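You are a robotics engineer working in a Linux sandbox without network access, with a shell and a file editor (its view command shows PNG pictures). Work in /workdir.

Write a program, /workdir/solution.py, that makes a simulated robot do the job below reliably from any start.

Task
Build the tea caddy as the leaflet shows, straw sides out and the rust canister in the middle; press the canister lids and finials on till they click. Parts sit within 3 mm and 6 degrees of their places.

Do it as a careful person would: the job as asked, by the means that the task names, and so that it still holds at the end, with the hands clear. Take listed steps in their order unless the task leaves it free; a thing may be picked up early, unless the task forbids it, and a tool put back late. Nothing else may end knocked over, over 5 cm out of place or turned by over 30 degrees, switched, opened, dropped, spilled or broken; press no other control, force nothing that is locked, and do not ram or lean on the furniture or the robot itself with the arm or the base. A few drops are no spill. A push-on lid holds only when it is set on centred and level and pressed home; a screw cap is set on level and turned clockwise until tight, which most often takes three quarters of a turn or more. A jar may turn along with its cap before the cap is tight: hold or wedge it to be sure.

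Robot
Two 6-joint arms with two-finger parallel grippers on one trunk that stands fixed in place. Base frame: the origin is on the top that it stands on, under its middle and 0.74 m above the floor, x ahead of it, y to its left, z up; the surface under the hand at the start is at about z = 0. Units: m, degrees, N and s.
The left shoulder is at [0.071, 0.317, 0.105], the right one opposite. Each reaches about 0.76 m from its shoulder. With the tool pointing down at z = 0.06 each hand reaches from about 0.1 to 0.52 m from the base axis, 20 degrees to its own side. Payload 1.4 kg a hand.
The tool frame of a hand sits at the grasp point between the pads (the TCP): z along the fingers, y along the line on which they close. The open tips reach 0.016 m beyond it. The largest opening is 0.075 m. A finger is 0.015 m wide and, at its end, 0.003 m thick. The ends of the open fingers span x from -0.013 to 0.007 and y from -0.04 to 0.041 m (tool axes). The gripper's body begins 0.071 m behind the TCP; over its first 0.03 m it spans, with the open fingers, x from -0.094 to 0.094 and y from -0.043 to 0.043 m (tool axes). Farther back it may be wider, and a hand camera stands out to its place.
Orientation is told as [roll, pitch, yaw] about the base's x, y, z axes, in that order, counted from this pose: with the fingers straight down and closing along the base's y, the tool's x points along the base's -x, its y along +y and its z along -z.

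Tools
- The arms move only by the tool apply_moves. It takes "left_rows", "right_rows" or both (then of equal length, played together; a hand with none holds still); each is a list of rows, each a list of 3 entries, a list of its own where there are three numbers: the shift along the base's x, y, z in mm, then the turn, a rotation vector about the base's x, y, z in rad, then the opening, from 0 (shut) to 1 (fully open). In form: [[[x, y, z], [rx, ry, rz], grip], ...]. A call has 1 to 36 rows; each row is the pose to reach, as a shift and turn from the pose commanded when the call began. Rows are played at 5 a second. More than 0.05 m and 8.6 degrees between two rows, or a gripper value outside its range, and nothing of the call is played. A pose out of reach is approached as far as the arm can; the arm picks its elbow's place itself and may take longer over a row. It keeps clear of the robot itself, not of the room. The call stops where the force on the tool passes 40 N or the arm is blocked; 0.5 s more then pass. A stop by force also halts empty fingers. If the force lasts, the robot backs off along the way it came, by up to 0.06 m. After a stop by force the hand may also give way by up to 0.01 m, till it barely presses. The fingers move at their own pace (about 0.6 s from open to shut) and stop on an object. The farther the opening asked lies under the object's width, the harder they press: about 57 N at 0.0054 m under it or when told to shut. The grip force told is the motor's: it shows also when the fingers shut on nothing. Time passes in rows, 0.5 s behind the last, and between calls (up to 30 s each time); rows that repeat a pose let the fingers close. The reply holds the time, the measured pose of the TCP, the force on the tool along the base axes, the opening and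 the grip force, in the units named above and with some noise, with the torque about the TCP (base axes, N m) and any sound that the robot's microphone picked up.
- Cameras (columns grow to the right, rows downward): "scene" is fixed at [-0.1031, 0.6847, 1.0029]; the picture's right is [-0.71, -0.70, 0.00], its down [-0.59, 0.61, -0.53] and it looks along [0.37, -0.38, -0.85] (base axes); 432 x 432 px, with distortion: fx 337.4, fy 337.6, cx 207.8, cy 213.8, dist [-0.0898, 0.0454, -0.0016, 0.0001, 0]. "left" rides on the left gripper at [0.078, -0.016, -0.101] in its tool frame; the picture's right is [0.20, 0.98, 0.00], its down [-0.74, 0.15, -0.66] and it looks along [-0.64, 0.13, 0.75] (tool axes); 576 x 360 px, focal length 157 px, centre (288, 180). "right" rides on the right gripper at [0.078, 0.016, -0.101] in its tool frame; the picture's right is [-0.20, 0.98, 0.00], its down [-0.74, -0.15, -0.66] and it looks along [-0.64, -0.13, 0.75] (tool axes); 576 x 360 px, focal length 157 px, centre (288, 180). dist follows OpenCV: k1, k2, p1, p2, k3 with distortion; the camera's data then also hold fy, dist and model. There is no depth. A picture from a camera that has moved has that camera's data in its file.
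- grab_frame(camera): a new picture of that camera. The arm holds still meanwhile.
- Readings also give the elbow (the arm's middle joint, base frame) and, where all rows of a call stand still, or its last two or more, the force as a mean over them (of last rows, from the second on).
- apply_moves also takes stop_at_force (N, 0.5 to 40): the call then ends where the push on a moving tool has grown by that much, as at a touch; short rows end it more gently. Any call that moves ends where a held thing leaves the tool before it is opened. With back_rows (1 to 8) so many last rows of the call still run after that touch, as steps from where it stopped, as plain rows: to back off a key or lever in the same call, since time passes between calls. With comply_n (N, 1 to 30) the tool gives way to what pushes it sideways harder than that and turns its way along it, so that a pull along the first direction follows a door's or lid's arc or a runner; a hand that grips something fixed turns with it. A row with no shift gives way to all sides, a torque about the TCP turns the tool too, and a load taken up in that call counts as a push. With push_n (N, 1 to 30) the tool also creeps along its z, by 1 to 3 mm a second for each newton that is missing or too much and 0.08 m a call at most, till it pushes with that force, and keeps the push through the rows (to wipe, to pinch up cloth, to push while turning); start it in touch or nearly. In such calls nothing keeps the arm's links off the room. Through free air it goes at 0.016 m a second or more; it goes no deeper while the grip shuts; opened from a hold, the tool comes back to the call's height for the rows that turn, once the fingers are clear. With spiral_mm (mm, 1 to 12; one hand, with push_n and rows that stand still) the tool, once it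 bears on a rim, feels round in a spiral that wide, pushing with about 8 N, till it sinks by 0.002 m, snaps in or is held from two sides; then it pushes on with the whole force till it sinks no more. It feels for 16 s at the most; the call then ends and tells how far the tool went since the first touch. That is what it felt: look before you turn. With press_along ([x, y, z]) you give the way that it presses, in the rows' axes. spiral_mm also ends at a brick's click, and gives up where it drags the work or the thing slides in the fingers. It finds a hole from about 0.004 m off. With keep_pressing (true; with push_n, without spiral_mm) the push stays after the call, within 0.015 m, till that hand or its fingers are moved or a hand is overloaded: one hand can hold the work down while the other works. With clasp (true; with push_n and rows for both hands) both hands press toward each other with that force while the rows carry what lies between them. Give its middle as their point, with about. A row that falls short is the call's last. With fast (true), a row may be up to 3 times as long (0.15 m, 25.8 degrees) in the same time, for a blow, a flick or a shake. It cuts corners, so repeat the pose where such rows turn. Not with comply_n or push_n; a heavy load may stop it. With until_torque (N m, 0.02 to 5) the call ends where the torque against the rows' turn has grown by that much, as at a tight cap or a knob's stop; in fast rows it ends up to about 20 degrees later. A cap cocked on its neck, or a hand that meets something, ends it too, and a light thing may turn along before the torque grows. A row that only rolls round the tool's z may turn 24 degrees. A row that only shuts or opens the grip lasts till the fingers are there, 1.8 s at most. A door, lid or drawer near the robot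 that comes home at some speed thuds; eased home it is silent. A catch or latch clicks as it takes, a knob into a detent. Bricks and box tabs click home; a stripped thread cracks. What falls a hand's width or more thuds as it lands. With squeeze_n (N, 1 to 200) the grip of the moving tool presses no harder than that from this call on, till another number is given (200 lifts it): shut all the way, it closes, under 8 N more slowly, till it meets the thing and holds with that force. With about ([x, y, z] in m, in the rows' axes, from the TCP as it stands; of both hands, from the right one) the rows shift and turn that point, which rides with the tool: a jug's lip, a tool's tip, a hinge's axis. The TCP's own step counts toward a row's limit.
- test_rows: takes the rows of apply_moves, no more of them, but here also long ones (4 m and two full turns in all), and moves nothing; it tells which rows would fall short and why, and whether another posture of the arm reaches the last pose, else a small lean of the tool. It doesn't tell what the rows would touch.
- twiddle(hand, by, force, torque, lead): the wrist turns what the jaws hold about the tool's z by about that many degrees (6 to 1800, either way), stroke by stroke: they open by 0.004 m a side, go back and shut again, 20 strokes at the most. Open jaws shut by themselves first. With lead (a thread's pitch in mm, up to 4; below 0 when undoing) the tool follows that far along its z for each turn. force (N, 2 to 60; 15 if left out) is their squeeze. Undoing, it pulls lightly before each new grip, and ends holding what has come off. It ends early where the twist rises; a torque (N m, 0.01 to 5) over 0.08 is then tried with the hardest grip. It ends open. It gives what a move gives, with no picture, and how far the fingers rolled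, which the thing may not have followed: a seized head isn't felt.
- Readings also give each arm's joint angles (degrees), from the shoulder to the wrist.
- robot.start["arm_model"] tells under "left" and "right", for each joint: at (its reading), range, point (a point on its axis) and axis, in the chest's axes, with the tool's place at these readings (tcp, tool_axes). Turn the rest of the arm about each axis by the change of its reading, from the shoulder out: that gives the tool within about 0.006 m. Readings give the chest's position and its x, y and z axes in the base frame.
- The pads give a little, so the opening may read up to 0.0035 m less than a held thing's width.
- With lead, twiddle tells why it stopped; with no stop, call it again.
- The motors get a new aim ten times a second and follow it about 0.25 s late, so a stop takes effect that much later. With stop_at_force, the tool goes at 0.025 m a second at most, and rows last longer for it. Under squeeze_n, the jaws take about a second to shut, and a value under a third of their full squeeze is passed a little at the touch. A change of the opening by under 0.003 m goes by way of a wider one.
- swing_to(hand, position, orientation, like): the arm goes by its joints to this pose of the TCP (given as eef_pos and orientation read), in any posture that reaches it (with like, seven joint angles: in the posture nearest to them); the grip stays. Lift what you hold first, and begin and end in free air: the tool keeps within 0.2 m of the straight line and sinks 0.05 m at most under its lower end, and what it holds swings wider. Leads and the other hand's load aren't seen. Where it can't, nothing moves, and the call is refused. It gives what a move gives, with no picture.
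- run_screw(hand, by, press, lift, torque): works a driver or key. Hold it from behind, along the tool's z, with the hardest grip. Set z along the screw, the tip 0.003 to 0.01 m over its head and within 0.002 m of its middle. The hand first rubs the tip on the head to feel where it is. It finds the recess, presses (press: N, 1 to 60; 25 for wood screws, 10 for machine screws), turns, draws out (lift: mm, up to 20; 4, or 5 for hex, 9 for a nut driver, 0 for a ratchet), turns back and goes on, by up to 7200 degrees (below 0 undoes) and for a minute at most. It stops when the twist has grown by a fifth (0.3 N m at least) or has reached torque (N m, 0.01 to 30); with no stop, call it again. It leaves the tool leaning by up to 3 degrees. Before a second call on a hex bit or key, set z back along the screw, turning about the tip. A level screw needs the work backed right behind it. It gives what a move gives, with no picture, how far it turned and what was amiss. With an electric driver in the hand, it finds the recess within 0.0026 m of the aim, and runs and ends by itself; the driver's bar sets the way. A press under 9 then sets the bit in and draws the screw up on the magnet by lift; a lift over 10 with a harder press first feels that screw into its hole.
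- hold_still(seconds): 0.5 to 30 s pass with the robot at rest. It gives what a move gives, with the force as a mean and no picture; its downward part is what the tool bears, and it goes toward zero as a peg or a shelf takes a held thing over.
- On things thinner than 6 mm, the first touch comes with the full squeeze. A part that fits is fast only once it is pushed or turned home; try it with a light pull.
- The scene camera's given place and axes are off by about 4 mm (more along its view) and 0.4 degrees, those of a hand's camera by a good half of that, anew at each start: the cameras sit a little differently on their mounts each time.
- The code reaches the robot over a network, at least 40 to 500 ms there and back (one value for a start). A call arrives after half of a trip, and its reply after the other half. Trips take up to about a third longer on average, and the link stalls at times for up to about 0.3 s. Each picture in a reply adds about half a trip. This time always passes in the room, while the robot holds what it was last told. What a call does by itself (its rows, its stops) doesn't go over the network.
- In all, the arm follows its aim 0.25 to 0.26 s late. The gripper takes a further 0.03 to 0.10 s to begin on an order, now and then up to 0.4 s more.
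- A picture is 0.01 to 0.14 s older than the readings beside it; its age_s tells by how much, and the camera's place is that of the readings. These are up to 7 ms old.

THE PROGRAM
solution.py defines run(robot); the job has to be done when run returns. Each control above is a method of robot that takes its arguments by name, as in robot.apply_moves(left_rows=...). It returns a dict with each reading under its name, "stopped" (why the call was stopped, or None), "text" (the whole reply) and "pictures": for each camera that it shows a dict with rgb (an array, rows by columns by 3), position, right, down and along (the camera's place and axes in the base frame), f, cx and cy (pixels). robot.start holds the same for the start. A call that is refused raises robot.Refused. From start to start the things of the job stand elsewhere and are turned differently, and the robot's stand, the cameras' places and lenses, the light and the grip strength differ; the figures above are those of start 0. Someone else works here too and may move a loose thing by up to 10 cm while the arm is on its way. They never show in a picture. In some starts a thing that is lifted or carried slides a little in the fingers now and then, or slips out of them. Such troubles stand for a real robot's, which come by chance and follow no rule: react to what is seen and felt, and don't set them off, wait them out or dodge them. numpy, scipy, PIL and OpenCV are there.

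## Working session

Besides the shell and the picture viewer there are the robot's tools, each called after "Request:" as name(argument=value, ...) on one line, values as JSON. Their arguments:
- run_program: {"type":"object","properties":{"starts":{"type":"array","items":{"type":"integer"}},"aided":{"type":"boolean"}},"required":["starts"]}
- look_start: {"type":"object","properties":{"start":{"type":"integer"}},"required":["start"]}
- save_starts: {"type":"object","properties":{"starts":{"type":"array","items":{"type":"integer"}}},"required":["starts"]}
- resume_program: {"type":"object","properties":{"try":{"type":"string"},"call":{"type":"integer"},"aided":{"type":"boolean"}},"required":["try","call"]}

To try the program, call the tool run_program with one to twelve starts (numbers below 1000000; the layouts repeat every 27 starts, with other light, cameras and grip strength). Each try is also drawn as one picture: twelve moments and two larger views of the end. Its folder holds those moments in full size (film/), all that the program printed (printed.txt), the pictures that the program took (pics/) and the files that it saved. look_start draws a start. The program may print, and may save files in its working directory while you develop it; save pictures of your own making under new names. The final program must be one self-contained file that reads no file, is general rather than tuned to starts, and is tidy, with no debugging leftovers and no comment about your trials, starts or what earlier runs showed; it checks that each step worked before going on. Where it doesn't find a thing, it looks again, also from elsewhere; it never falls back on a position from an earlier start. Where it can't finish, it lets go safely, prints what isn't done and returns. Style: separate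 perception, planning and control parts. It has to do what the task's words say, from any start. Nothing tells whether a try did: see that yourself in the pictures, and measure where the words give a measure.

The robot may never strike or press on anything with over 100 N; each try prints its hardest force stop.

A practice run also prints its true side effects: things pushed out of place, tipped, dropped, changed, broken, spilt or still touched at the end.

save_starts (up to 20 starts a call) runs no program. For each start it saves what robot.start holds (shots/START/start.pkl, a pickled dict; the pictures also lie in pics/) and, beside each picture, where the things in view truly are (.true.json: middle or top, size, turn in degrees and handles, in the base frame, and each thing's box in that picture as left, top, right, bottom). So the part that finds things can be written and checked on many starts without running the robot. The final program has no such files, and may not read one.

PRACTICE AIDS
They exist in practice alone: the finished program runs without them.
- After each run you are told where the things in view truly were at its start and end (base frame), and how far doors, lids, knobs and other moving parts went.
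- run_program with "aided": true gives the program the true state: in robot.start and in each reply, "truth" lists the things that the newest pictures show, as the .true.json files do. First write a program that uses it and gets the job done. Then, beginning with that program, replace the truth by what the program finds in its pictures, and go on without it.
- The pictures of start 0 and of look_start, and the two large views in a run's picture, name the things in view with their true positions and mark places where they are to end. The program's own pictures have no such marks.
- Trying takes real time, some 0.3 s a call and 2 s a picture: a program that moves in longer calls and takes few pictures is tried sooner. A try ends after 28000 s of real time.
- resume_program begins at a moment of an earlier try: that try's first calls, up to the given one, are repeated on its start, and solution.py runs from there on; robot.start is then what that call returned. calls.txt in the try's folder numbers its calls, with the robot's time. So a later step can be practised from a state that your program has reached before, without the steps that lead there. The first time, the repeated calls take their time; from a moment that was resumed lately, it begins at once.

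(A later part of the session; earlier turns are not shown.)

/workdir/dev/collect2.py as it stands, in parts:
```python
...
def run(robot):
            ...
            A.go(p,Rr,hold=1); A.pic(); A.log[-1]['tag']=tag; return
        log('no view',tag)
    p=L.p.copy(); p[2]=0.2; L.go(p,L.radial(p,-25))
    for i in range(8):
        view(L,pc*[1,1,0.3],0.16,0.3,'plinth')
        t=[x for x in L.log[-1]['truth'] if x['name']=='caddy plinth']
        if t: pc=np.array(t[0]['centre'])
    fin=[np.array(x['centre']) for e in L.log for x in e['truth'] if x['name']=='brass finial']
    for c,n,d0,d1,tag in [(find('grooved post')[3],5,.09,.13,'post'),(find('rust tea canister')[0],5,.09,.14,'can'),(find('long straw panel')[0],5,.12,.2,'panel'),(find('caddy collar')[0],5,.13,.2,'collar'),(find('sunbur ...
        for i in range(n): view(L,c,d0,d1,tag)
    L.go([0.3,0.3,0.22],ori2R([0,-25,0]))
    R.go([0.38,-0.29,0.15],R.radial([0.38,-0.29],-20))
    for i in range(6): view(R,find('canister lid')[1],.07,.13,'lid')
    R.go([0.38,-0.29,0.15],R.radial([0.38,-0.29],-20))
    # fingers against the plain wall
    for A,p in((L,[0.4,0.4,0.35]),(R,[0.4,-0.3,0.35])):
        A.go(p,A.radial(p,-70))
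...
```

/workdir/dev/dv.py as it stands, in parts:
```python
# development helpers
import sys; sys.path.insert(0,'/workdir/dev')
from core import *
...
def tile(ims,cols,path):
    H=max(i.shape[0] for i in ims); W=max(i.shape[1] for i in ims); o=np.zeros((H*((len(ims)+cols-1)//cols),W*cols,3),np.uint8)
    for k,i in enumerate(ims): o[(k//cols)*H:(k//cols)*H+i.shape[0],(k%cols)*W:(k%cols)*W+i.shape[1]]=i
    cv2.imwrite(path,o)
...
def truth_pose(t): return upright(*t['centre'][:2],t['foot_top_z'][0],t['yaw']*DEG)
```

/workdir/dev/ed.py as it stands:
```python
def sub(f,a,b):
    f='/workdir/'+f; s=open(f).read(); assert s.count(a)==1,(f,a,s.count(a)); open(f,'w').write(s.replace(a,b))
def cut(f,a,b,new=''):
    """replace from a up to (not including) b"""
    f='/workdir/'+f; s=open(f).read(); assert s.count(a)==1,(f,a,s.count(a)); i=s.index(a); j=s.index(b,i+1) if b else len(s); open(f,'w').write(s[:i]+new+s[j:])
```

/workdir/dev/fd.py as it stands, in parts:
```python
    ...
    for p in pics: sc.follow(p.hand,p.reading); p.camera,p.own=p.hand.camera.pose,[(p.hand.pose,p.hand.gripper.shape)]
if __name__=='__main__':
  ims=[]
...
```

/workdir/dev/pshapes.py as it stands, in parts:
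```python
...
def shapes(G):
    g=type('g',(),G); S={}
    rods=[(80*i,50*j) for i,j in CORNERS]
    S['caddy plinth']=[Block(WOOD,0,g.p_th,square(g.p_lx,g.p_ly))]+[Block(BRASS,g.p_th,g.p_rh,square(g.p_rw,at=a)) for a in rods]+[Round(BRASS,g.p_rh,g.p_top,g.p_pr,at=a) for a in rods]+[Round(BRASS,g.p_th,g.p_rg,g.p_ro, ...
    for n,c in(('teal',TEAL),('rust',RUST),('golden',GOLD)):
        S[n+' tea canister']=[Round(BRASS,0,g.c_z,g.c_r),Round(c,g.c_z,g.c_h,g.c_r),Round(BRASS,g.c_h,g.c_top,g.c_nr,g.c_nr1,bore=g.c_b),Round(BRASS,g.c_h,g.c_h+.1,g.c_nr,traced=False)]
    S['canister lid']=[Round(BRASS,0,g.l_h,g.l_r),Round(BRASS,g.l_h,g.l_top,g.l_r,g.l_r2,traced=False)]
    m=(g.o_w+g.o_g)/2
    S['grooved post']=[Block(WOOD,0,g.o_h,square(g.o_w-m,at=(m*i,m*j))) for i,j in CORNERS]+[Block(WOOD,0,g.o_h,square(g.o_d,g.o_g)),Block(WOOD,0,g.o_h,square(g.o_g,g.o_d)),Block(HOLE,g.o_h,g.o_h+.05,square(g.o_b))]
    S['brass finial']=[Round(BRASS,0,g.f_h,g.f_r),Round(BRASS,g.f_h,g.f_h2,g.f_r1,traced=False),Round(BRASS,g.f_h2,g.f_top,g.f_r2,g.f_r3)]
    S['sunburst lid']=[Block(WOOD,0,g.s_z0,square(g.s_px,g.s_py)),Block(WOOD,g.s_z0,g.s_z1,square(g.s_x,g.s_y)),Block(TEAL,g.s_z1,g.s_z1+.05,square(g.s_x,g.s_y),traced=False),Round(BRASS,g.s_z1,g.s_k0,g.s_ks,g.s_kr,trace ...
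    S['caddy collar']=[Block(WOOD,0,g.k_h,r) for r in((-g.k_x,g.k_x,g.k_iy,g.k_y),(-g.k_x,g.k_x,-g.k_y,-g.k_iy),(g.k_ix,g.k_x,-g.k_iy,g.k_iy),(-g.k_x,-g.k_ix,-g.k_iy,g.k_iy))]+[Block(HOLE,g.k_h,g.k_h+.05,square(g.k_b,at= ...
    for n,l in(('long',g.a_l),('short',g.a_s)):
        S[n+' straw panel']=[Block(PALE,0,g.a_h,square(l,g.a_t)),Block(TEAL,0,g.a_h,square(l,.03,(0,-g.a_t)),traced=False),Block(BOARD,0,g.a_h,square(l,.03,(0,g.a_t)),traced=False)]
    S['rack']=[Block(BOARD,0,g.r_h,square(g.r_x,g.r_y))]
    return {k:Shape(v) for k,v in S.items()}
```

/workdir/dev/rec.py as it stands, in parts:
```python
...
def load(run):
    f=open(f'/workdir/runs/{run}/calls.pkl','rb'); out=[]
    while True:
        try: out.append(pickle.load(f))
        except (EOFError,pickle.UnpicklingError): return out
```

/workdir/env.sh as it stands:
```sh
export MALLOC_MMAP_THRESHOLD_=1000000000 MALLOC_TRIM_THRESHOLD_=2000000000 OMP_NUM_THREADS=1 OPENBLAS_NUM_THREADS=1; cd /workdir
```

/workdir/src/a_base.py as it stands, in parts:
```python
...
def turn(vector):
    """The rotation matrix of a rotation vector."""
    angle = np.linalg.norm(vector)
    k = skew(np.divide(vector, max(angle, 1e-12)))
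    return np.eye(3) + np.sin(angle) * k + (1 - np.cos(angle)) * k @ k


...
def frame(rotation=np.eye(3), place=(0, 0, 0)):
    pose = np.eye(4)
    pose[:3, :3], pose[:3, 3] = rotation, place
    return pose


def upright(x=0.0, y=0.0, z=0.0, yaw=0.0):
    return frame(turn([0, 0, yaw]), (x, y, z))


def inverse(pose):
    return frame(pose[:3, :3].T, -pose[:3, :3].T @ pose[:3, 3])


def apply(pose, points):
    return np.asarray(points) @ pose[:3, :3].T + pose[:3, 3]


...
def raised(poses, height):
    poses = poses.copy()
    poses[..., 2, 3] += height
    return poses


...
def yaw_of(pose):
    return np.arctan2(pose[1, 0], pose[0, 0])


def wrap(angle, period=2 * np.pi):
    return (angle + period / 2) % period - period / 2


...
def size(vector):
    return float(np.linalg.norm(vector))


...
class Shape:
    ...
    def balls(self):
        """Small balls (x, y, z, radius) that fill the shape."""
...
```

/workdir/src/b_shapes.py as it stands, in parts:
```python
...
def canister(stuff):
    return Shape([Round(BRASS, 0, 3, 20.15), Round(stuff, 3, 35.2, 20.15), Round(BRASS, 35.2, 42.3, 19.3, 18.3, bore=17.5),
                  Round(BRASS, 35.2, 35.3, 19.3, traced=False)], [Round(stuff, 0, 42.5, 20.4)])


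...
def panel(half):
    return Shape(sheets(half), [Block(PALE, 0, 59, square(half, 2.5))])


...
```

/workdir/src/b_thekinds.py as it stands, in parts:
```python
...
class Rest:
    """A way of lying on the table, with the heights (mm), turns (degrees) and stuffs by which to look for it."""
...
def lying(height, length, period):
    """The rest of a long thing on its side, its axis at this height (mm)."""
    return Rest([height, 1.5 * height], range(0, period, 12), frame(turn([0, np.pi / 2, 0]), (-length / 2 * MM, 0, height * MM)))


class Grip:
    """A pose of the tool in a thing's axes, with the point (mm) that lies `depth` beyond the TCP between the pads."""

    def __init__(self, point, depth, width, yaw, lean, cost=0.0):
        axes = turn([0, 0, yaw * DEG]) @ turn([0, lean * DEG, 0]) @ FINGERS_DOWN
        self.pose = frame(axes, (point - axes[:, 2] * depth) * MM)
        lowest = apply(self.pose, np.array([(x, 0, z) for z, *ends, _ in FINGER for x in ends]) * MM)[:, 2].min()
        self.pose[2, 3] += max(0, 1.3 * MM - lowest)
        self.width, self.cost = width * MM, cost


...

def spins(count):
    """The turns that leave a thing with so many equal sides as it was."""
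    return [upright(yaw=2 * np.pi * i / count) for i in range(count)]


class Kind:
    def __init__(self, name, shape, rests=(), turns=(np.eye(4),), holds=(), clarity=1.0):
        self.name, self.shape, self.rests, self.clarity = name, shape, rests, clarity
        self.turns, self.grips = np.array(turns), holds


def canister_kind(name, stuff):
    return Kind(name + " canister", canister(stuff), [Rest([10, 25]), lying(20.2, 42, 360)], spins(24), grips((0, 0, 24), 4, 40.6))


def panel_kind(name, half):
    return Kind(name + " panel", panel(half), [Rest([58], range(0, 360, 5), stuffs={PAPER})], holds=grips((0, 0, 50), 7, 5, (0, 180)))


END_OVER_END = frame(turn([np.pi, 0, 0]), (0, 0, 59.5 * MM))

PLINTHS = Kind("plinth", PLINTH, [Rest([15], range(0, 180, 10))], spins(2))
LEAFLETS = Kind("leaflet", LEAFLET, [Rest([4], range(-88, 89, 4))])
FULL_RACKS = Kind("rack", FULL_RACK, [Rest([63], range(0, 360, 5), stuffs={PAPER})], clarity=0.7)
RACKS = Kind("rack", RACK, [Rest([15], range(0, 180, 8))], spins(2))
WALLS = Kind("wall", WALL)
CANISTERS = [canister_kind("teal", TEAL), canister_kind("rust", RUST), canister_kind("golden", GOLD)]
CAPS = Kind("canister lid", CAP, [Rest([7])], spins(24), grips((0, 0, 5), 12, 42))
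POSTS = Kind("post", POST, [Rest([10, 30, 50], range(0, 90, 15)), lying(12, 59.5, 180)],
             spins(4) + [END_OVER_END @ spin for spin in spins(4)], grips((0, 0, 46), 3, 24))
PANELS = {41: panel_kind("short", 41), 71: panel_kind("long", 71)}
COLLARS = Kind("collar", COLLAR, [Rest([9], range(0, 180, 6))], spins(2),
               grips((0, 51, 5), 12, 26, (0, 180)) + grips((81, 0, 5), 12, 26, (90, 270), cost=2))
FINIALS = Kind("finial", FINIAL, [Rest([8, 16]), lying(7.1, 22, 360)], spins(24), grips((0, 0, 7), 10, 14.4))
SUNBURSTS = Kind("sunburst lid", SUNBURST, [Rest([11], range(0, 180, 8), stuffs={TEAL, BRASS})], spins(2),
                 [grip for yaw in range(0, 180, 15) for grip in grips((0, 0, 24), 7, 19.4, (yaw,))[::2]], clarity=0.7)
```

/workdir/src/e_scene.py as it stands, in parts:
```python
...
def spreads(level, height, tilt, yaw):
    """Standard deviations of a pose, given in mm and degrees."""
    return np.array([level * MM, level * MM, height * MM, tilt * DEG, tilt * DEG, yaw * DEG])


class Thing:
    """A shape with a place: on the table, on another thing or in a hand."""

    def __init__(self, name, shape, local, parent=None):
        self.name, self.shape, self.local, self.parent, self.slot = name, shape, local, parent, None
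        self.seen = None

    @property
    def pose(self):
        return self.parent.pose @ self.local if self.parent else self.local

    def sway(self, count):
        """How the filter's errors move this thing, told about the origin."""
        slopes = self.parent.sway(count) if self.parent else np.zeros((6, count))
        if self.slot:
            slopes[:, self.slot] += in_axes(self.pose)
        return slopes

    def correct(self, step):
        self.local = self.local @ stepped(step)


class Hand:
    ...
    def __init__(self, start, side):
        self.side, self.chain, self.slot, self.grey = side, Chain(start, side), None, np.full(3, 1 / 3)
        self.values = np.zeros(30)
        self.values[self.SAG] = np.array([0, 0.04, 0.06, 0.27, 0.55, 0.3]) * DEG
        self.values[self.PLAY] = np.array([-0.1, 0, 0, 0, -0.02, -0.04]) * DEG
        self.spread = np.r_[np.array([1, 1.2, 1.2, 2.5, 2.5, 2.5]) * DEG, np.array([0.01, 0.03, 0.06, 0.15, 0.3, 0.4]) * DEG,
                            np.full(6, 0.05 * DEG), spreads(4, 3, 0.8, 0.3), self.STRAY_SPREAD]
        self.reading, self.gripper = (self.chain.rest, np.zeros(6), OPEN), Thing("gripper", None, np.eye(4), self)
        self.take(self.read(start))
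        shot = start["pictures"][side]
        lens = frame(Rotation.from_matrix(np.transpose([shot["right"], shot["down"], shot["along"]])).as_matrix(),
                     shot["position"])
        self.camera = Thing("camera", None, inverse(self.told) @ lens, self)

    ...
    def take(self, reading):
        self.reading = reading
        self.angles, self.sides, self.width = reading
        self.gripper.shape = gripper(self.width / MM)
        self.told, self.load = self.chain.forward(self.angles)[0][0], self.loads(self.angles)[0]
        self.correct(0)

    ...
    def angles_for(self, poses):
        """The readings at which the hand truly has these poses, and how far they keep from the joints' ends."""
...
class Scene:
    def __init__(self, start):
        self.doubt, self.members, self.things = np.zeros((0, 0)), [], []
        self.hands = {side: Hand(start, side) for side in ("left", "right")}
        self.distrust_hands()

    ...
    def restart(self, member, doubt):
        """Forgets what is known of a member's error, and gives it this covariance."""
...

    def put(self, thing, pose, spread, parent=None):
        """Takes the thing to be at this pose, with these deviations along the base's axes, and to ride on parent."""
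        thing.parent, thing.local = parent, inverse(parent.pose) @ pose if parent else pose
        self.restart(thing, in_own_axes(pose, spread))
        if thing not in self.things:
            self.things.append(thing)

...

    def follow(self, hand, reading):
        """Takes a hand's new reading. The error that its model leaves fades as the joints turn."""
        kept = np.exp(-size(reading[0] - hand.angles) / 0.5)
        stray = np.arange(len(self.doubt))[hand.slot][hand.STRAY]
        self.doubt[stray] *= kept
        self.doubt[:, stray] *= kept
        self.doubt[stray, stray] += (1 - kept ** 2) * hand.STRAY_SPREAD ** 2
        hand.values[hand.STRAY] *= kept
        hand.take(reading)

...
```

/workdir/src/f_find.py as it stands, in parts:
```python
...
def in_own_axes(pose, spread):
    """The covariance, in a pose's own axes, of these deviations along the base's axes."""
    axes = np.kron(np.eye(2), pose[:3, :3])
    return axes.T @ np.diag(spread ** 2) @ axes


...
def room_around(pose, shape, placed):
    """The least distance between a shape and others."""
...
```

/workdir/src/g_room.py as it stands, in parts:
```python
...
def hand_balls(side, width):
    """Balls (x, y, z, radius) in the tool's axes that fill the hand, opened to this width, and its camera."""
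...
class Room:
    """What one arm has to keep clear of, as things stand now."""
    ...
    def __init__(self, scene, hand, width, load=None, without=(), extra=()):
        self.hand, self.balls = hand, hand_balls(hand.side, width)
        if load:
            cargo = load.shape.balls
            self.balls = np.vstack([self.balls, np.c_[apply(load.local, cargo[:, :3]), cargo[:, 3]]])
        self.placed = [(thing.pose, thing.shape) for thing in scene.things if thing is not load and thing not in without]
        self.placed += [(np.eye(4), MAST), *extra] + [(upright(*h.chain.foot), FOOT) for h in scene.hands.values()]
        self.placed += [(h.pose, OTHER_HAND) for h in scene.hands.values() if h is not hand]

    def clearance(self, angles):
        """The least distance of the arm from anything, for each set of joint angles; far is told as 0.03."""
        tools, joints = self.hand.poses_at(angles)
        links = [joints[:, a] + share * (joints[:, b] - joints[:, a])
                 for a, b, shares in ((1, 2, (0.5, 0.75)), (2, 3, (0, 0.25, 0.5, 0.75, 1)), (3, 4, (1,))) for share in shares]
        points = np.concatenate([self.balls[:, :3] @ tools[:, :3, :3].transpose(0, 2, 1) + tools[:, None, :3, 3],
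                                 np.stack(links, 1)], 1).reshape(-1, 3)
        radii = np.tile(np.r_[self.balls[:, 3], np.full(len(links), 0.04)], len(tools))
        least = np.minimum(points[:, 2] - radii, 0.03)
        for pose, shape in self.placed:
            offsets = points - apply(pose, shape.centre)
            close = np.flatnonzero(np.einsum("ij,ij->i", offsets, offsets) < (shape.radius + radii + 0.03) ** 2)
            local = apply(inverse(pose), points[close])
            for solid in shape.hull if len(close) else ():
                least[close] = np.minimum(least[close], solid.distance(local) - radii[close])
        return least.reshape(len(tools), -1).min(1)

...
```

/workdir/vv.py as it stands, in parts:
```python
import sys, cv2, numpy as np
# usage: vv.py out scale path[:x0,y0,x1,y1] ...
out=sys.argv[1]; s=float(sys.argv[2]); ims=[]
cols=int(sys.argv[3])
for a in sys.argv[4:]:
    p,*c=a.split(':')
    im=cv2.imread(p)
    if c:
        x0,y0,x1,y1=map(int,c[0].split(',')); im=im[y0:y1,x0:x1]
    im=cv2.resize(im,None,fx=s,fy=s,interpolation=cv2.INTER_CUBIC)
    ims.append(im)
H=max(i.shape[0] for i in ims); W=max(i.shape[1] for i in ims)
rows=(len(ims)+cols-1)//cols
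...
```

```bash
cd /workdir; . ./env.sh; python - <<'E'
import sys; sys.path.insert(0,'/workdir/dev')
from ed import *
f='src/b_thekinds.py'
cut(f,'class Grip:','def spins','''def off_the_table(tools):
    """Poses of the tool, raised so far that the fingers keep just clear of z = 0."""
    outline = np.array([(x * MM, 0, z * MM, 1) for z, *ends, _ in FINGER for x in ends])
    return raised(tools, np.maximum(0, 1.3 * MM - (tools[..., 2, :] @ outline.T).min(-1)))


def grips(point, depth, yaws=(0,), step=5):
    """Poses of the tool in a thing's axes that have this point between the pads, `depth` beyond the TCP (mm)."""
    axes = [turn([0, 0, yaw * DEG]) @ turn([0, lean * DEG, 0]) @ FINGERS_DOWN for yaw in yaws for lean in range(-60, 61, step)]
    return [off_the_table(frame(a, (np.array(point) - a[:, 2] * depth) * MM)) for a in axes]


''')
cut(f,'class Kind:',None,'''class Kind:
    """clarity is how well its edges show at best; width is how wide it is between the pads (mm)."""

    def __init__(self, name, shape, rests=(), turns=(np.eye(4),), holds=(), width=0, clarity=1.0):
        self.name, self.shape, self.rests, self.clarity = name, shape, rests, clarity
        self.turns, self.grips, self.width = np.array(turns), np.array(holds), width * MM


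def canister_kind(name, stuff):
    return Kind(name + " canister", canister(stuff), [Rest([10, 25]), lying(20.2, 42, 360)], spins(24), grips((0, 0, 24), 4), 40.6)


def panel_kind(name, half):
    return Kind(name + " panel", panel(half), [Rest([58], range(0, 360, 5), stuffs={PAPER})],
                holds=grips((0, 0, 50), 7, (0, 180)), width=5)


END_OVER_END = frame(turn([np.pi, 0, 0]), (0, 0, 59.5 * MM))

PLINTHS = Kind("plinth", PLINTH, [Rest([15], range(0, 180, 10))], spins(2))
LEAFLETS = Kind("leaflet", LEAFLET, [Rest([4], range(-88, 89, 4))], clarity=0.8)
FULL_RACKS = Kind("full rack", FULL_RACK, [Rest([63], range(0, 360, 5), stuffs={PAPER})], clarity=0.7)
RACKS = Kind("rack", RACK, [Rest([15], range(0, 180, 8))], spins(2))
CANISTERS = [canister_kind("teal", TEAL), canister_kind("rust", RUST), canister_kind("golden", GOLD)]
CAPS = Kind("canister lid", CAP, [Rest([7])], spins(24), grips((0, 0, 5), 12), 42)
POSTS = Kind("post", POST, [Rest([10, 30, 50], range(0, 90, 15)), lying(12, 59.5, 180)],
             spins(4) + [END_OVER_END @ spin for spin in spins(4)], grips((0, 0, 46), 3), 24)
PANELS = {41: panel_kind("short", 41), 71: panel_kind("long", 71)}
COLLARS = Kind("collar", COLLAR, [Rest([9], range(0, 180, 6))], spins(2), grips((0, 51, 5), 12, (0, 180)), 26)
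FINIALS = Kind("finial", FINIAL, [Rest([8, 16]), lying(7.1, 22, 360)], spins(24), grips((0, 0, 7), 10), 14.4)
SUNBURSTS = Kind("sunburst lid", SUNBURST, [Rest([11], range(0, 180, 8), stuffs={TEAL, BRASS})], spins(2),
                 grips((0, 0, 24), 7, range(0, 180, 15), 10), 19.4, clarity=0.7)
''')
f='src/e_scene.py'
cut(f,'class Thing:','    @property','''class Thing:
    """A shape with a place: on the table, on another thing or in a hand."""

    def __init__(self, kind=None, local=np.eye(4), parent=None):
        self.kind, self.shape, self.local, self.parent = kind, kind and kind.shape, local, parent
        self.slot, self.seen = None, None

''')
sub(f,'Thing("gripper", None, np.eye(4), self)','Thing(parent=self)')
sub(f,'Thing("camera", None, inverse(self.told) @ lens, self)','Thing(None, inverse(self.told) @ lens, self)')
sub(f,'self.doubt, self.members, self.things = np.zeros((0, 0)), [], []','self.doubt, self.members, self.things, self.walls = np.zeros((0, 0)), [], [], []')
cut(f,'    def put(self','    def follow','''    def put(self, thing, pose, spread, parent=None, axes=np.eye(4)):
        """Takes the thing to be at this pose, with these deviations along the given axes, and to ride on parent."""
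        thing.parent, thing.local = parent, inverse(parent.pose) @ pose if parent else pose
        self.restart(thing, in_own_axes(inverse(axes) @ pose, spread))
        if thing not in self.things:
            self.things.append(thing)
        return thing

    def loosen(self, thing, spread, axes=np.eye(4)):
        """Allows for the thing having shifted by about this much."""
        self.doubt[thing.slot, thing.slot] += in_own_axes(inverse(axes) @ thing.pose, spread)

''')
f='src/g_room.py'
sub(f,'''[(np.eye(4), MAST), *extra]''','''[(np.eye(4), MAST), *scene.walls, *extra]''')
sub(f,'''        self.hand, self.balls = hand, hand_balls(hand.side, width)
''','''        self.hand, self.balls = hand, hand_balls(hand.side, width)
        self.tips = (self.balls[:, 2] > -0.012).sum()
''')
sub(f,'''        least = np.minimum(points[:, 2] - radii, 0.03)
''','''        leeway = np.tile(0.006 * (np.arange(len(radii) // len(tools)) < self.tips), len(tools))
        least = np.minimum(points[:, 2] - radii + leeway, 0.03)
''')
E
cat > src/h_plan.py <<'E'


# =============================================================================
# Planning: which hand takes which part, how, and to where
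# =============================================================================

class Seat:
    """A place for a part. catches are the heights (mm) above it at which the part may snag on its way down."""

    def __init__(self, kind, local, catches, on=None, clicks=False):
        self.kind, self.local, self.catches, self.on, self.clicks = kind, local, np.array(catches) * MM, on, clicks
        self.part, self.done = None, False

    @property
    def base(self):
        return self.on and self.on.part

    @property
    def pose(self):
        return self.base.pose @ self.local if self.on else self.local

    @property
    def entry(self):
        """Where the part should be as it meets its first catch, but at the seat's height."""
        return self.pose

    @property
    def hover(self):
        return max(self.catches, default=0.005) + 0.007


class Grooves(Seat):
    """The seat of a panel, which follows the mouths of the grooves in its two posts."""

    def __init__(self, kind, local, on, posts):
        super().__init__(kind, local, [59.5], on)
        self.posts = sorted(posts, key=lambda post: size(post.local[:3, 3] - local[:3, 3]))[:2]

    @property
    def entry(self):
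        if not all(post.part for post in self.posts):
            return self.pose
        mouths = np.array([apply(inverse(self.pose) @ post.part.pose @ POSTS.turns, (0.0105, 0, 0.0595)) for post in self.posts])
        mouths = np.where(mouths[..., 2:] > 0.03, mouths, 1)
        a, b = sorted((m[np.linalg.norm(m, axis=1).argmin(), :2] for m in mouths), key=lambda mouth: mouth[0])
        return self.pose @ upright(*(a + b) / 2, 0, np.arctan2(*(b - a)[::-1]))


def caddy(plinth):
    """The leaflet's steps, each a name and the seats that it fills in any order."""
    def at(x, y, z, yaw=0):
        return upright(x * MM, y * MM, z * MM, yaw * DEG)

    ground = Seat(PLINTHS, np.eye(4), [])
    ground.part = plinth
    rings = [Seat(kind, at(*ring, 16), [4.6], ground) for kind, ring in zip(CANISTERS, RINGS)]
    posts = [Seat(POSTS, at(*rod, 16), [80, 58], ground) for rod in RODS]
    sides = [Grooves(PANELS[half], at(x, y, 16, yaw), ground, posts)
             for half, x, y, yaw in ((71, 0, -50, 0), (41, 80, 0, 90), (71, 0, 50, 180), (41, -80, 0, 270))]
    collar = Seat(COLLARS, at(0, 0, 75.5), [20.5], ground)
    return [("canisters", [ring]) for ring in rings] + [
        ("canister lids", [Seat(CAPS, at(0, 0, 35), [7.5], ring, clicks=True) for ring in rings]),
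        ("posts", posts), ("panels", sides), ("collar", [collar]),
        ("finials", [Seat(FINIALS, at(*rod, 85.5), [10.5], ground, clicks=True) for rod in RODS]),
        ("sunburst lid", [Seat(SUNBURSTS, at(0, 0, 5.6), [4.4], collar)])]


class Move:
    """One hand takes a thing with `grip` and sets it down at the seat, turned by `spin` in the seat's axes."""

    def __init__(self, cost, side, thing, grip, seat, spin):
        self.cost, self.side, self.thing, self.grip, self.seat, self.spin = cost, side, thing, grip, seat, spin


class Options:
    """What it costs each hand to be at a thing in some pose, for each of the thing's turns and grips."""
    RISE, BERTH, GAP = 0.035, 0.007, 0.0035

    def __init__(self, scene, kind, pose, rise, spare, without, fussy=1.0):
        self.kind, self.costs = kind, {}
        tools = off_the_table(pose @ kind.turns[:, None] @ kind.grips)
        lean = np.arccos(np.clip(-tools[..., 2, 2], -1, 1))
        level = np.nonzero((lean < 62 * DEG) & (abs(tools[..., 2, 1]) < 0.3))
        for side, hand in scene.hands.items():
            self.costs[side] = np.full(lean.shape, np.inf)
            stages = [hand.angles_for(raised(tools[level], height)) for height in (0, rise / 2, rise)]
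            slack = np.min([margin for _, margin in stages], 0)
            fine = np.flatnonzero(slack > 1.5 * DEG)
            if len(fine):
                room = Room(scene, hand, kind.width + 2 * spare, without=without)
                clear = np.min([room.clearance(angles[fine]) for angles, _ in stages], 0)
                cost = fussy * (lean[level][fine] / (28 * DEG)) ** 2 + (stages[0][0][fine, 5] / (160 * DEG)) ** 2
                cost += np.maximum(0, 2 - slack[fine] / (4 * DEG)) + np.maximum(0, min(spare, 0.005) - clear) / MM
                self.costs[side][level[0][fine], level[1][fine]] = np.where(clear > 0.5 * MM, cost, np.inf)

    @classmethod
    def to_take(cls, scene, thing, pose):
        return cls(scene, thing.kind, pose, cls.RISE, cls.BERTH, [thing])

    @classmethod
    def to_set(cls, scene, seat, without=()):
        return cls(scene, seat.kind, seat.pose, seat.hover, cls.GAP, without, 1.5 if seat.on else 1.0)


def best_move(thing, taking, seat, setting):
    moves = []
    for side, first in taking.costs.items():
        second = setting.costs[side]
        total = first.min(0) + second.min(0)
        grip = total.argmin()
        taken, left = (thing.kind.turns[costs[:, grip].argmin()] for costs in (first, second))
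        moves.append(Move(total[grip], side, thing, taken @ thing.kind.grips[grip], seat, left @ inverse(taken)))
    return min(moves, key=lambda move: move.cost)


def free_places(scene, thing, sides):
    """Poses on the open table, among the other things, that suit these hands, the handiest first."""
    others = [(other.pose, other.shape) for other in scene.things if other is not thing]
    others += [(np.eye(4), MAST)] + [(upright(*hand.chain.foot), FOOT) for hand in scene.hands.values()]
    table = cv2.convexHull(np.float32([pose[:2, 3] for pose, _ in others]))
    spots = [spot for spot in itertools.product(np.arange(0.1, 0.7, 0.02), np.arange(-0.5, 0.8, 0.02))
             if cv2.pointPolygonTest(table, spot, False) > 0]
    spots.sort(key=lambda spot: sum(abs(size(spot - scene.hands[side].chain.foot) - 0.28) for side in sides))
    period = 360 // min(len(thing.kind.turns), 4)
    yaws = [0] if len(thing.kind.turns) > 8 else range(0, period, 30)
    for need in (0.045, 0.02):
        used = []
        for spot in spots[:200]:
            if all(size(np.subtract(spot, other)) > 0.05 for other in used):
                poses = [upright(*spot, 0, yaw * DEG) for yaw in yaws]
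                poses = [pose for pose in poses if room_around(pose, thing.shape, others) > need]
                used += [spot] if poses else []
                yield from poses


def plan(scene, things, seats):
    """The best move of one of these things to one of these seats, or else to a free place on the way there."""
    takings = {thing: Options.to_take(scene, thing, thing.pose) for thing in things}
    settings = {seat: Options.to_set(scene, seat) for seat in seats}
    pairs = [(thing, seat) for thing in things for seat in seats if thing.kind is seat.kind]
    best = min((best_move(thing, takings[thing], seat, settings[seat]) for thing, seat in pairs), key=lambda move: move.cost)
    for thing, seat in pairs:
        least = [{side: costs.min() for side, costs in options.costs.items()} for options in (takings[thing], settings[seat])]
        bound = DETOUR + sum(min(costs.values()) for costs in least)
        if bound + 1 < best.cost:
            for pose in itertools.islice(free_places(scene, thing, [min(costs, key=costs.get) for costs in least]), 30):
                stop = Seat(thing.kind, pose, [])
                there = Options.to_take(scene, thing, pose)
                first = best_move(thing, takings[thing], stop, there)
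                first.cost += DETOUR + best_move(thing, there, seat, settings[seat]).cost
                best = min(best, first, key=lambda move: move.cost)
                if best.cost < bound + 1.5:
                    break
    return best if np.isfinite(best.cost) else None


DETOUR = 4.0
E
cat > dev/pl.py <<'E'
# planning-only check on the saved starts
from dv import *
import json,glob
def truth(s):
    T={}
    for f in glob.glob(f'/workdir/shots/{s}/pics/*.true.json'):
        d=json.load(open(f)); d=d if isinstance(d,list) else d.get('things',d)
        for t in d: T[t['name'],*t['centre']]=t
    return list(T.values())
K={'caddy plinth':PLINTHS,'teal tea canister':CANISTERS[0],'rust tea canister':CANISTERS[1],'golden tea canister':CANISTERS[2],'grooved post':POSTS,'short straw panel':PANELS[41],'long straw panel':PANELS[71],'caddy collar':COLLARS,'sunburst lid':SUNBURSTS,'canister lid':CAPS,'brass finial':FINIALS}
def build(s):
    st=pickle.load(open(f'/workdir/shots/{s}/start.pkl','rb')); sc=Scene(st); sp=spreads(1,1,1,1)
    for t in truth(s):
        if t['name'] not in K: continue
        p=truth_pose(t)
        if t['tilt']>45: p=upright(*t['centre'][:2],0,t['yaw']*DEG)@POSTS.rests[1].pose
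        sc.put(Thing(K[t['name']]),p,sp)
    sc.put(Thing(LEAFLETS),upright(.42,.085,0,-44*DEG) if s%27==18 else upright(.58,.22),sp)
    for side,sw in (('left',-100),('right',80)):
        h=sc.hands[side]; h.take((np.array([sw,-25,95,75,90,0])*DEG,np.zeros(6),OPEN))
    return sc
if __name__=='__main__':
  for s in map(int,sys.argv[1:]):
    sc=build(s); pl=[t for t in sc.things if t.kind is PLINTHS][0]; out=[]; t0=time.time(); used=set()
    for name,seats in caddy(pl):
        seats=list(seats); o=[]
        while seats:
            things=[t for t in sc.things if t.kind in [x.kind for x in seats] and t not in used]
            if not things:
                x=seats.pop(); c=Options.to_set(sc,x).costs; o.append('(%.0f)'%min(v.min() for v in c.values())); x.part=sc.put(Thing(x.kind),x.pose,spreads(1,1,1,1)); used.add(x.part); continue
            m=plan(sc,things,seats)
            if m is None or len(o)>12:
                o.append('FAIL[%s|%s]'%tuple(','.join('%.0f'%min(v.min() for v in O.costs.values()) for O in L) for L in ([Options.to_take(sc,t,t.pose) for t in things],[Options.to_set(sc,x) for x in seats])))
                x=seats.pop(); t=[t for t in things if t.kind is x.kind][0] if any(t.kind is x.kind for t in things) else Thing(x.kind); x.part=sc.put(t,x.pose,spreads(1,1,1,1)); used.add(t); continue
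            l1=np.degrees(np.arccos(-(m.thing.pose@m.grip)[2,2].clip(-1,1)))
            o.append(f"{m.side[0]}{l1:.0f}{'' if m.seat.on else '~'}:{m.cost:.0f}")
            sc.put(m.thing,m.seat.pose@m.spin,spreads(1,1,1,1))
            if m.seat.on: seats.remove(m.seat); m.seat.part=m.thing; used.add(m.thing)
        out.append(name[-7:]+' '+' '.join(o))
    print(s,round(time.time()-t0),'|'.join(out).replace('|nisters',''),flush=True)
E
cd dev; python pl.py $(seq 0 13) > /tmp/o1 2>&1 & python pl.py $(seq 14 26) > /tmp/o2 2>&1; wait; cat /tmp/o1 /tmp/o2
```

```text
0 9 nisters l0:0 l15:1 l20:2|er lids l30:3 r35:5 (0)|posts l5:0 l5:0 l20:2 l50:12|panels l5:0 l0:1 l0:2 l5:2|collar l5:0|finials (2) (2) (2) (2)|rst lid l10:1
1 9 nisters l0:0 l0:0 l0:0|er lids r20:2 r30:3 (0)|posts l5:0 l10:0 l5:0 l25~:8 l15:2|panels l5:0 l5:1 l0:1 l0~:6 l5:2|collar l0:0|finials (2) (2) (2) (2)|rst lid l20:2
2 7 nisters l0:0 l15:1 l30:3|er lids r15:1 r30:3 (0)|posts l5:0 l5:0 l10:0 FAIL[0|inf]|panels l0:0 l0:2 l5:2 l0:2|collar l5:0|finials (2) (2) (2) (2)|rst lid l20:1
3 8 nisters l5:1 l45:7 l0:0|er lids r30:3 l35:4 (0)|posts l5:0 l5:0 l10:0 l45:6|panels l5:0 l0:0 l0:1 l5~:6 l5:2|collar l0:0|finials (2) (2) (2) (2)|rst lid l40:5
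4 8 nisters l15:1 l20:1 l0:0|er lids l30:3 r10~:4 l0:0 (0)|posts l5:0 l5:0 l10:0 l10:0|panels l0:1 l5:1 l5:2 l5:2|collar l0:0|finials (2) (2) (2) (2)|rst lid l30:4
5 17 nisters l0:0 l0:0 l5:0|er lids r30:3 r30:3 (0)|posts l5:0 l30:3 l35:4 l35~:11 l0:2|panels l0:0 l0:2 l0~:5 l0:1 l0~:7 l5:3|collar l0:0|finials (2) (2) (2) (2)|rst lid l20:1
6 9 nisters l35:4 l30:3 l15:1|er lids r25:2 r35:4 (0)|posts l5:0 l5:0 l5:0 l10:1|panels l5:0 l5:1 l0:1 l0~:6 l5:2|collar l0:0|finials (2) (2) (2) (2)|rst lid l30:3
7 8 nisters l0:0 l45:7 l0:1|er lids r30:3 r40:5 (0)|posts l5:0 l5:0 l10:1 l20:1|panels l5:1 l10:1 l5:1 l5~:7 l5:2|collar l10:1|finials (2) (2) (2) (2)|rst lid l10:1
8 9 nisters l0:0 l0:0 l0:0|er lids r5:0 r10:0 (0)|posts l5:0 l5:0 l5:1 l0:2|panels l0:0 l0:0 l0:2 l5:2|collar r10:1|finials (2) (2) (2) (2)|rst lid r20:1
9 8 nisters l20:1 l5:0 l0:0|er lids r25:2 r35:4 (0)|posts l5:0 l10:0 l20:1 l30:3|panels l0:0 l5:0 l0:1 l15~:7 l0:2|collar l0:0|finials (2) (2) (2) (2)|rst lid l10:2
10 10 nisters l0:0 l5:0 l0:0|er lids l30:3 r0~:4 l0:0 r30~:7 l0:0|posts l5:0 l5:0 l10:0 l25:2|panels l0:0 l5:1 (1) (1)|collar l0:0|finials r30:5 (2) (2) (2)|rst lid l10:0
11 11 nisters l5:0 l15:1 l15:1|er lids r35:4 r0~:4 l0:0 (0)|posts l5:0 l15:1 l15:1 l30:3|panels l5:0 l0:0 l0:1 l5~:6 l5:1|collar l0:0|finials (2) (2) (2) (2)|rst lid l10:1
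12 10 nisters l5:0 l25:2 l0:0|er lids l25:2 r45:6 (0)|posts l5:0 l5:0 l20:1 l60:14|panels l0:0 l0:1 l5:2 l5:2|collar l0:0|finials (2) (2) (2) (2)|rst lid l20:1
13 8 nisters l30:3 l15:1 l0:0|er lids l25:2 r0~:5 l5:1 (0)|posts l5:0 l5:0 l5:0 l15:1|panels l0:0 l0:0 l0:1 l0:2|collar l0:0|finials (2) (2) (2) (2)|rst lid l10:1
14 7 nisters l30:3 l0:0 l0:0|er lids l5:0 r35:4 (0)|posts l10:0 l10:0 l10:1 l30:3|panels l0:0 l0:1 l0:1 l0:3|collar l0:0|finials (2) (2) (2) (2)|rst lid l20:1
15 7 nisters l0:0 l0:0 l25:2|er lids r20:1 r25:3 (0)|posts l5:0 l10:0 l15:1 l25:3|panels l0:0 l0:1 l5:2 l5:4|collar l0:0|finials (2) (2) (2) (2)|rst lid l20:1
16 7 nisters l15:1 l0:0 l0:0|er lids l25:2 r30:3 (0)|posts l5:0 l5:0 l20:1 l45:7|panels l0:0 l0:0 l0:2 l5:2|collar l0:0|finials (2) (2) (2) (2)|rst lid l10:1
17 8 nisters l35:4 l0:0 l10:0|er lids l10:1 r35:4 (0)|posts l5:0 l5:0 l10:0 l25~:6 l5:0|panels l0:0 l0:0 l5:2 l10:3|collar l0:0|finials (2) (2) (2) (2)|rst lid r0~:5 l10:1
18 16 nisters FAIL[inf|0] FAIL[inf|0] l35~:7 l0:0|er lids r20:2 r35:4 (0)|posts l5:0 l10:0 l30:3 FAIL[inf|0]|panels l10:0 l10:2 l10~:5 l10:1 l10~:7 l5:2|collar l5:0|finials (2) (2) (2) (2)|rst lid l30:5
19 9 nisters l0:0 l5:0 l10:0|er lids r35:4 r0~:4 l0:0 (0)|posts l5:0 l5:0 l15:1 l15:1|panels l5:0 l0:2 l20:4 l5~:5 l5:1|collar l0:0|finials (2) (2) (2) (2)|rst lid l30:3
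20 8 nisters l45:7 l0:0 l0:0|er lids l10:0 r15:1 (0)|posts l5:0 l5:0 l5:0 FAIL[inf|0]|panels l0:0 l5:1 l0:1 l5:4|collar l5:0|finials (2) (2) (2) (2)|rst lid l10:1
21 7 nisters l0:0 l30:6 l15:1|er lids l15:1 r35:4 (0)|posts l5:0 l5:0 l10:0 l10:1|panels l5:0 l5:1 l0:1 l0:3|collar l0:0|finials (2) (2) (2) (2)|rst lid l30:3
22 8 nisters l35:4 l0:0 l15:1|er lids l15:1 r0~:5 l5:1 (0)|posts l5:0 l5:0 l15:1 l20:1|panels l5:0 l0:2 l0:3 l15:4|collar l0:0|finials (2) (2) (2) (2)|rst lid l30:4
23 7 nisters l10:0 l40:5 l0:0|er lids l10:1 r15:2 (0)|posts l5:0 l5:0 l20:1 FAIL[inf|0]|panels l0:0 l5:1 l10:2 l5:2|collar l0:0|finials (2) (2) (2) (2)|rst lid l20:1
24 9 nisters l0:0 l5:0 l20:1|er lids r35:4 l35:5 (0)|posts l5:0 l5:0 l25:2 l35:4|panels l5:0 l0:1 l0:1 l0~:6 l0:2|collar l0:0|finials (2) (2) (2) (2)|rst lid l30:3
25 11 nisters l10:1 l15:1 l0:0|er lids l20:2 r40:5 (0)|posts l5:0 l5:0 l10:0 l35~:12 l5:4|panels l0:0 l0:1 l0:2 l5:4|collar l0:0|finials (2) (2) (2) (2)|rst lid r40:5
26 11 nisters l5:0 l0:0 l5:0|er lids l0:0 l30:3 (0)|posts l5:0 l15:1 l25:2 l60~:13 l5:0|panels l0:0 l0:1 l0:1 l5:4|collar l0:0|finials (2) (2) (2) (2)|rst lid l10:1
```

```bash
cd /workdir; . ./env.sh; cat > dev/t8.py <<'E'
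from pl import *
for s in (2,18,20,23,12,26):
    sc=build(s); h=sc.hands['left']; pl=[t for t in sc.things if t.kind is PLINTHS][0]
    todo=[(t.kind,t.pose,[t],.035,.007) for t in sc.things if t.kind in CANISTERS+[POSTS]]+[(POSTS,x.pose,[],x.hover,.0035) for x in caddy(pl)[4][1]]
    for kind,pose,wo,rise,spare in todo:
        if min(v.min() for v in Options(sc,kind,pose,rise,spare,wo).costs.values())<8: continue
        d=pose[:2,3]-h.chain.foot; print(s,kind.name,'seat' if not wo else '',pose[:2,3],'r',round(size(d),3),'rel yaw',round(wrap(yaw_of(pose)-np.arctan2(d[1],d[0]),np.pi/2)/DEG))
        tools=off_the_table(pose@kind.turns[:,None]@kind.grips).reshape(-1,4,4); lean=np.degrees(np.arccos(-tools[:,2,2].clip(-1,1)))
        st=[h.angles_for(raised(tools,z)) for z in (0,rise)]; sl=np.min([m for _,m in st],0)
        R=Room(sc,h,kind.width+2*spare,without=wo); 
        for i in np.argsort(-sl+(lean>70)*9)[:5]: print('    lean',round(lean[i]),'slack',round(st[0][1][i]/DEG),round(st[1][1][i]/DEG),st[0][0][i].round(2)/DEG,'clear',R.clearance(st[0][0][i])*1000)
E
cd dev; python t8.py
```

```text
2 post seat [0.18 0.32] r 0.119 rel yaw -12
    lean 40 slack 17 16 [-29.22 -71.62 153.55  61.31  70.47 -24.64] clear [-46.31]
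    lean 35 slack 22 15 [-22.35 -65.32 151.83  60.73  76.2  -20.05] clear [-49.44]
    lean 30 slack 25 14 [-17.76 -59.59 150.11  60.73  80.21 -17.19] clear [-53.49]
    lean 25 slack 27 12 [-14.32 -53.29 147.82  60.73  83.08 -14.9 ] clear [-42.46]
    lean 45 slack 12 15 [-40.11 -76.2  155.27  64.17  61.88 -32.66] clear [-50.19]
18 teal canister  [0.74 0.43] r 0.688 rel yaw 25
    lean 60 slack 22 18 [-12.03  60.73  53.29   5.16  84.8   -2.86] clear [-14.97]
    lean 60 slack 21 16 [ -8.59  61.31  51.57   6.3  100.84   6.3 ] clear [-23.86]
    lean 60 slack 15 9 [-14.9   64.17  45.84  10.89  69.33 -12.61] clear [-14.97]
    lean 60 slack 9 1 [ -5.73  67.04  40.11  15.47 116.31  16.62] clear [-14.96]
    lean 55 slack 9 0 [-11.46  65.89  39.53  18.33  85.37  -3.44] clear [-6.87]
18 rust canister  [0.69 0.52] r 0.67 rel yaw -7
    lean 60 slack 33 29 [-20.63  55.58  63.03   0.57  82.51  -4.01] clear [-14.97]
    lean 60 slack 32 28 [-17.19  55.58  63.03   0.57  98.55   5.16] clear [-14.97]
    lean 60 slack 26 21 [-23.49  58.44  56.15   6.88  67.04 -14.32] clear [-14.97]
    lean 60 slack 25 20 [-13.75  59.01  55.58   7.45 114.02  14.9 ] clear [-14.96]
    lean 55 slack 22 17 [-20.05  59.01  52.71  12.03  83.08  -4.58] clear [-12.24]
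18 post  [0.62 0.24] r 0.564 rel yaw 6
    lean 60 slack 71 68 [  8.02  30.94 101.41 -13.75  96.83   4.01] clear [-15.96]
    lean 55 slack 65 61 [ 8.02 32.09 95.68 -3.44 96.26  4.58] clear [-15.95]
    lean 50 slack 58 53 [ 7.45 34.38 88.81  6.3  95.68  5.16] clear [-16.17]
    lean 45 slack 50 45 [ 7.45 37.24 80.79 16.04 95.11  5.16] clear [-16.64]
    lean 40 slack 42 35 [ 7.45 40.68 72.19 26.36 94.54  5.73] clear [-15.21]
20 post  [0.61 0.45] r 0.574 rel yaw 43
    lean 60 slack 44 44 [ -5.16  41.83  79.64  10.89 133.5   33.23] clear [-26.9]
    lean 60 slack 41 40 [-25.78  44.12  75.06  17.19  42.97 -38.39] clear [-13.06]
    lean 55 slack 43 38 [ -6.3   43.54  73.34  20.63 130.06  36.1 ] clear [-26.48]
    lean 55 slack 38 32 [-24.64  45.84  68.75  26.36  46.98 -41.25] clear [-13.07]
    lean 50 slack 36 29 [ -7.45  45.84  66.46  29.79 126.62  38.39] clear [-25.44]
23 post  [0.66 0.48] r 0.628 rel yaw -4
    lean 60 slack 49 45 [-17.19  43.54  79.64  -4.58  85.37  -2.86] clear [-17.94]
    lean 55 slack 42 37 [-17.19  45.84  72.19   5.73  85.94  -2.86] clear [-21.38]
    lean 50 slack 32 26 [-17.19  49.27  62.45  17.19  85.94  -3.44] clear [-21.71]
    lean 45 slack 20 11 [-17.19  54.43  50.42  29.22  86.52  -3.44] clear [-21.53]
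    lean 25 slack -57 -57 [-17.19  53.86  52.14  48.13  87.66 175.33] clear [-22.95]
12 post  [0.63 0.68] r 0.684 rel yaw -23
    lean 60 slack 11 2 [-38.96  63.6   41.83  16.62  65.89 -14.9 ] clear [-22.76]
    lean 40 slack -39 -39 [-39.53  64.74  39.53  37.82  71.62 157.56] clear [4.53]
    lean 45 slack -41 -41 [-40.11  60.73  51.57  25.21  69.9  158.71] clear [0.35]
    lean 50 slack -42 -42 [-40.68  58.44  60.16  14.32  67.61 159.86] clear [0.31]
    lean 55 slack -44 -44 [-40.68  57.87  66.46   3.44  65.89 161.57] clear [-0.15]
```

```bash
cd /workdir; . ./env.sh; cat > dev/t8.py <<'E'
from pl import *
sc=build(2); h=sc.hands['left']; pl=[t for t in sc.things if t.kind is PLINTHS][0]
for x in caddy(pl)[4][1]:
    pose=x.pose; kind=POSTS
    if size(pose[:2,3]-h.chain.foot)>.13: continue
    tools=off_the_table(pose@kind.turns[:,None]@kind.grips).reshape(-1,4,4); lean=np.degrees(np.arccos(-tools[:,2,2].clip(-1,1)))
    st=[h.angles_for(raised(tools,z)) for z in (0,x.hover)]; sl=np.min([m for _,m in st],0)
    R=Room(sc,h,kind.width+.007); P=R.placed
    for i in np.flatnonzero((sl>0)&(lean<31))[::2]:
        c=[]
        for p in P: R.placed=[p]; c.append(R.clearance(np.array([st[0][0][i],st[1][0][i]])).min()*1000)
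        k=np.argsort(c)[:2]
        print('    lean',round(lean[i]),'slack',round(sl[i]/DEG),st[0][0][i].round(2)/DEG,[(round(c[j]),P[j][0][:2,3].round(2)) for j in k])
E
cd dev; python t8.py; python ../vv.py ../v/a.png 2.5 2 ../shots/2/pics/000_scene.png:30,30,330,330 ../shots/12/pics/000_scene.png:30,0,330,300
```

```text
    lean 30 slack 14 [-17.76 -59.59 150.11  60.73  80.21 -17.19] [(-53, array([0.06, 0.3 ])), (11, array([0.22, 0.24]))]
    lean 20 slack 10 [-12.03 -46.98 145.53  61.31  85.37 -13.18] [(-32, array([0.06, 0.3 ])), (10, array([0.22, 0.24]))]
    lean 10 slack 6 [ -8.59 -34.95 140.95  63.6   88.24 -10.31] [(-12, array([0.06, 0.3 ])), (11, array([0.22, 0.24]))]
    lean 0 slack 1 [ -6.88 -24.06 136.94  67.04  89.95  -8.59] [(5, array([0.06, 0.3 ])), (10, array([0.22, 0.24]))]
```

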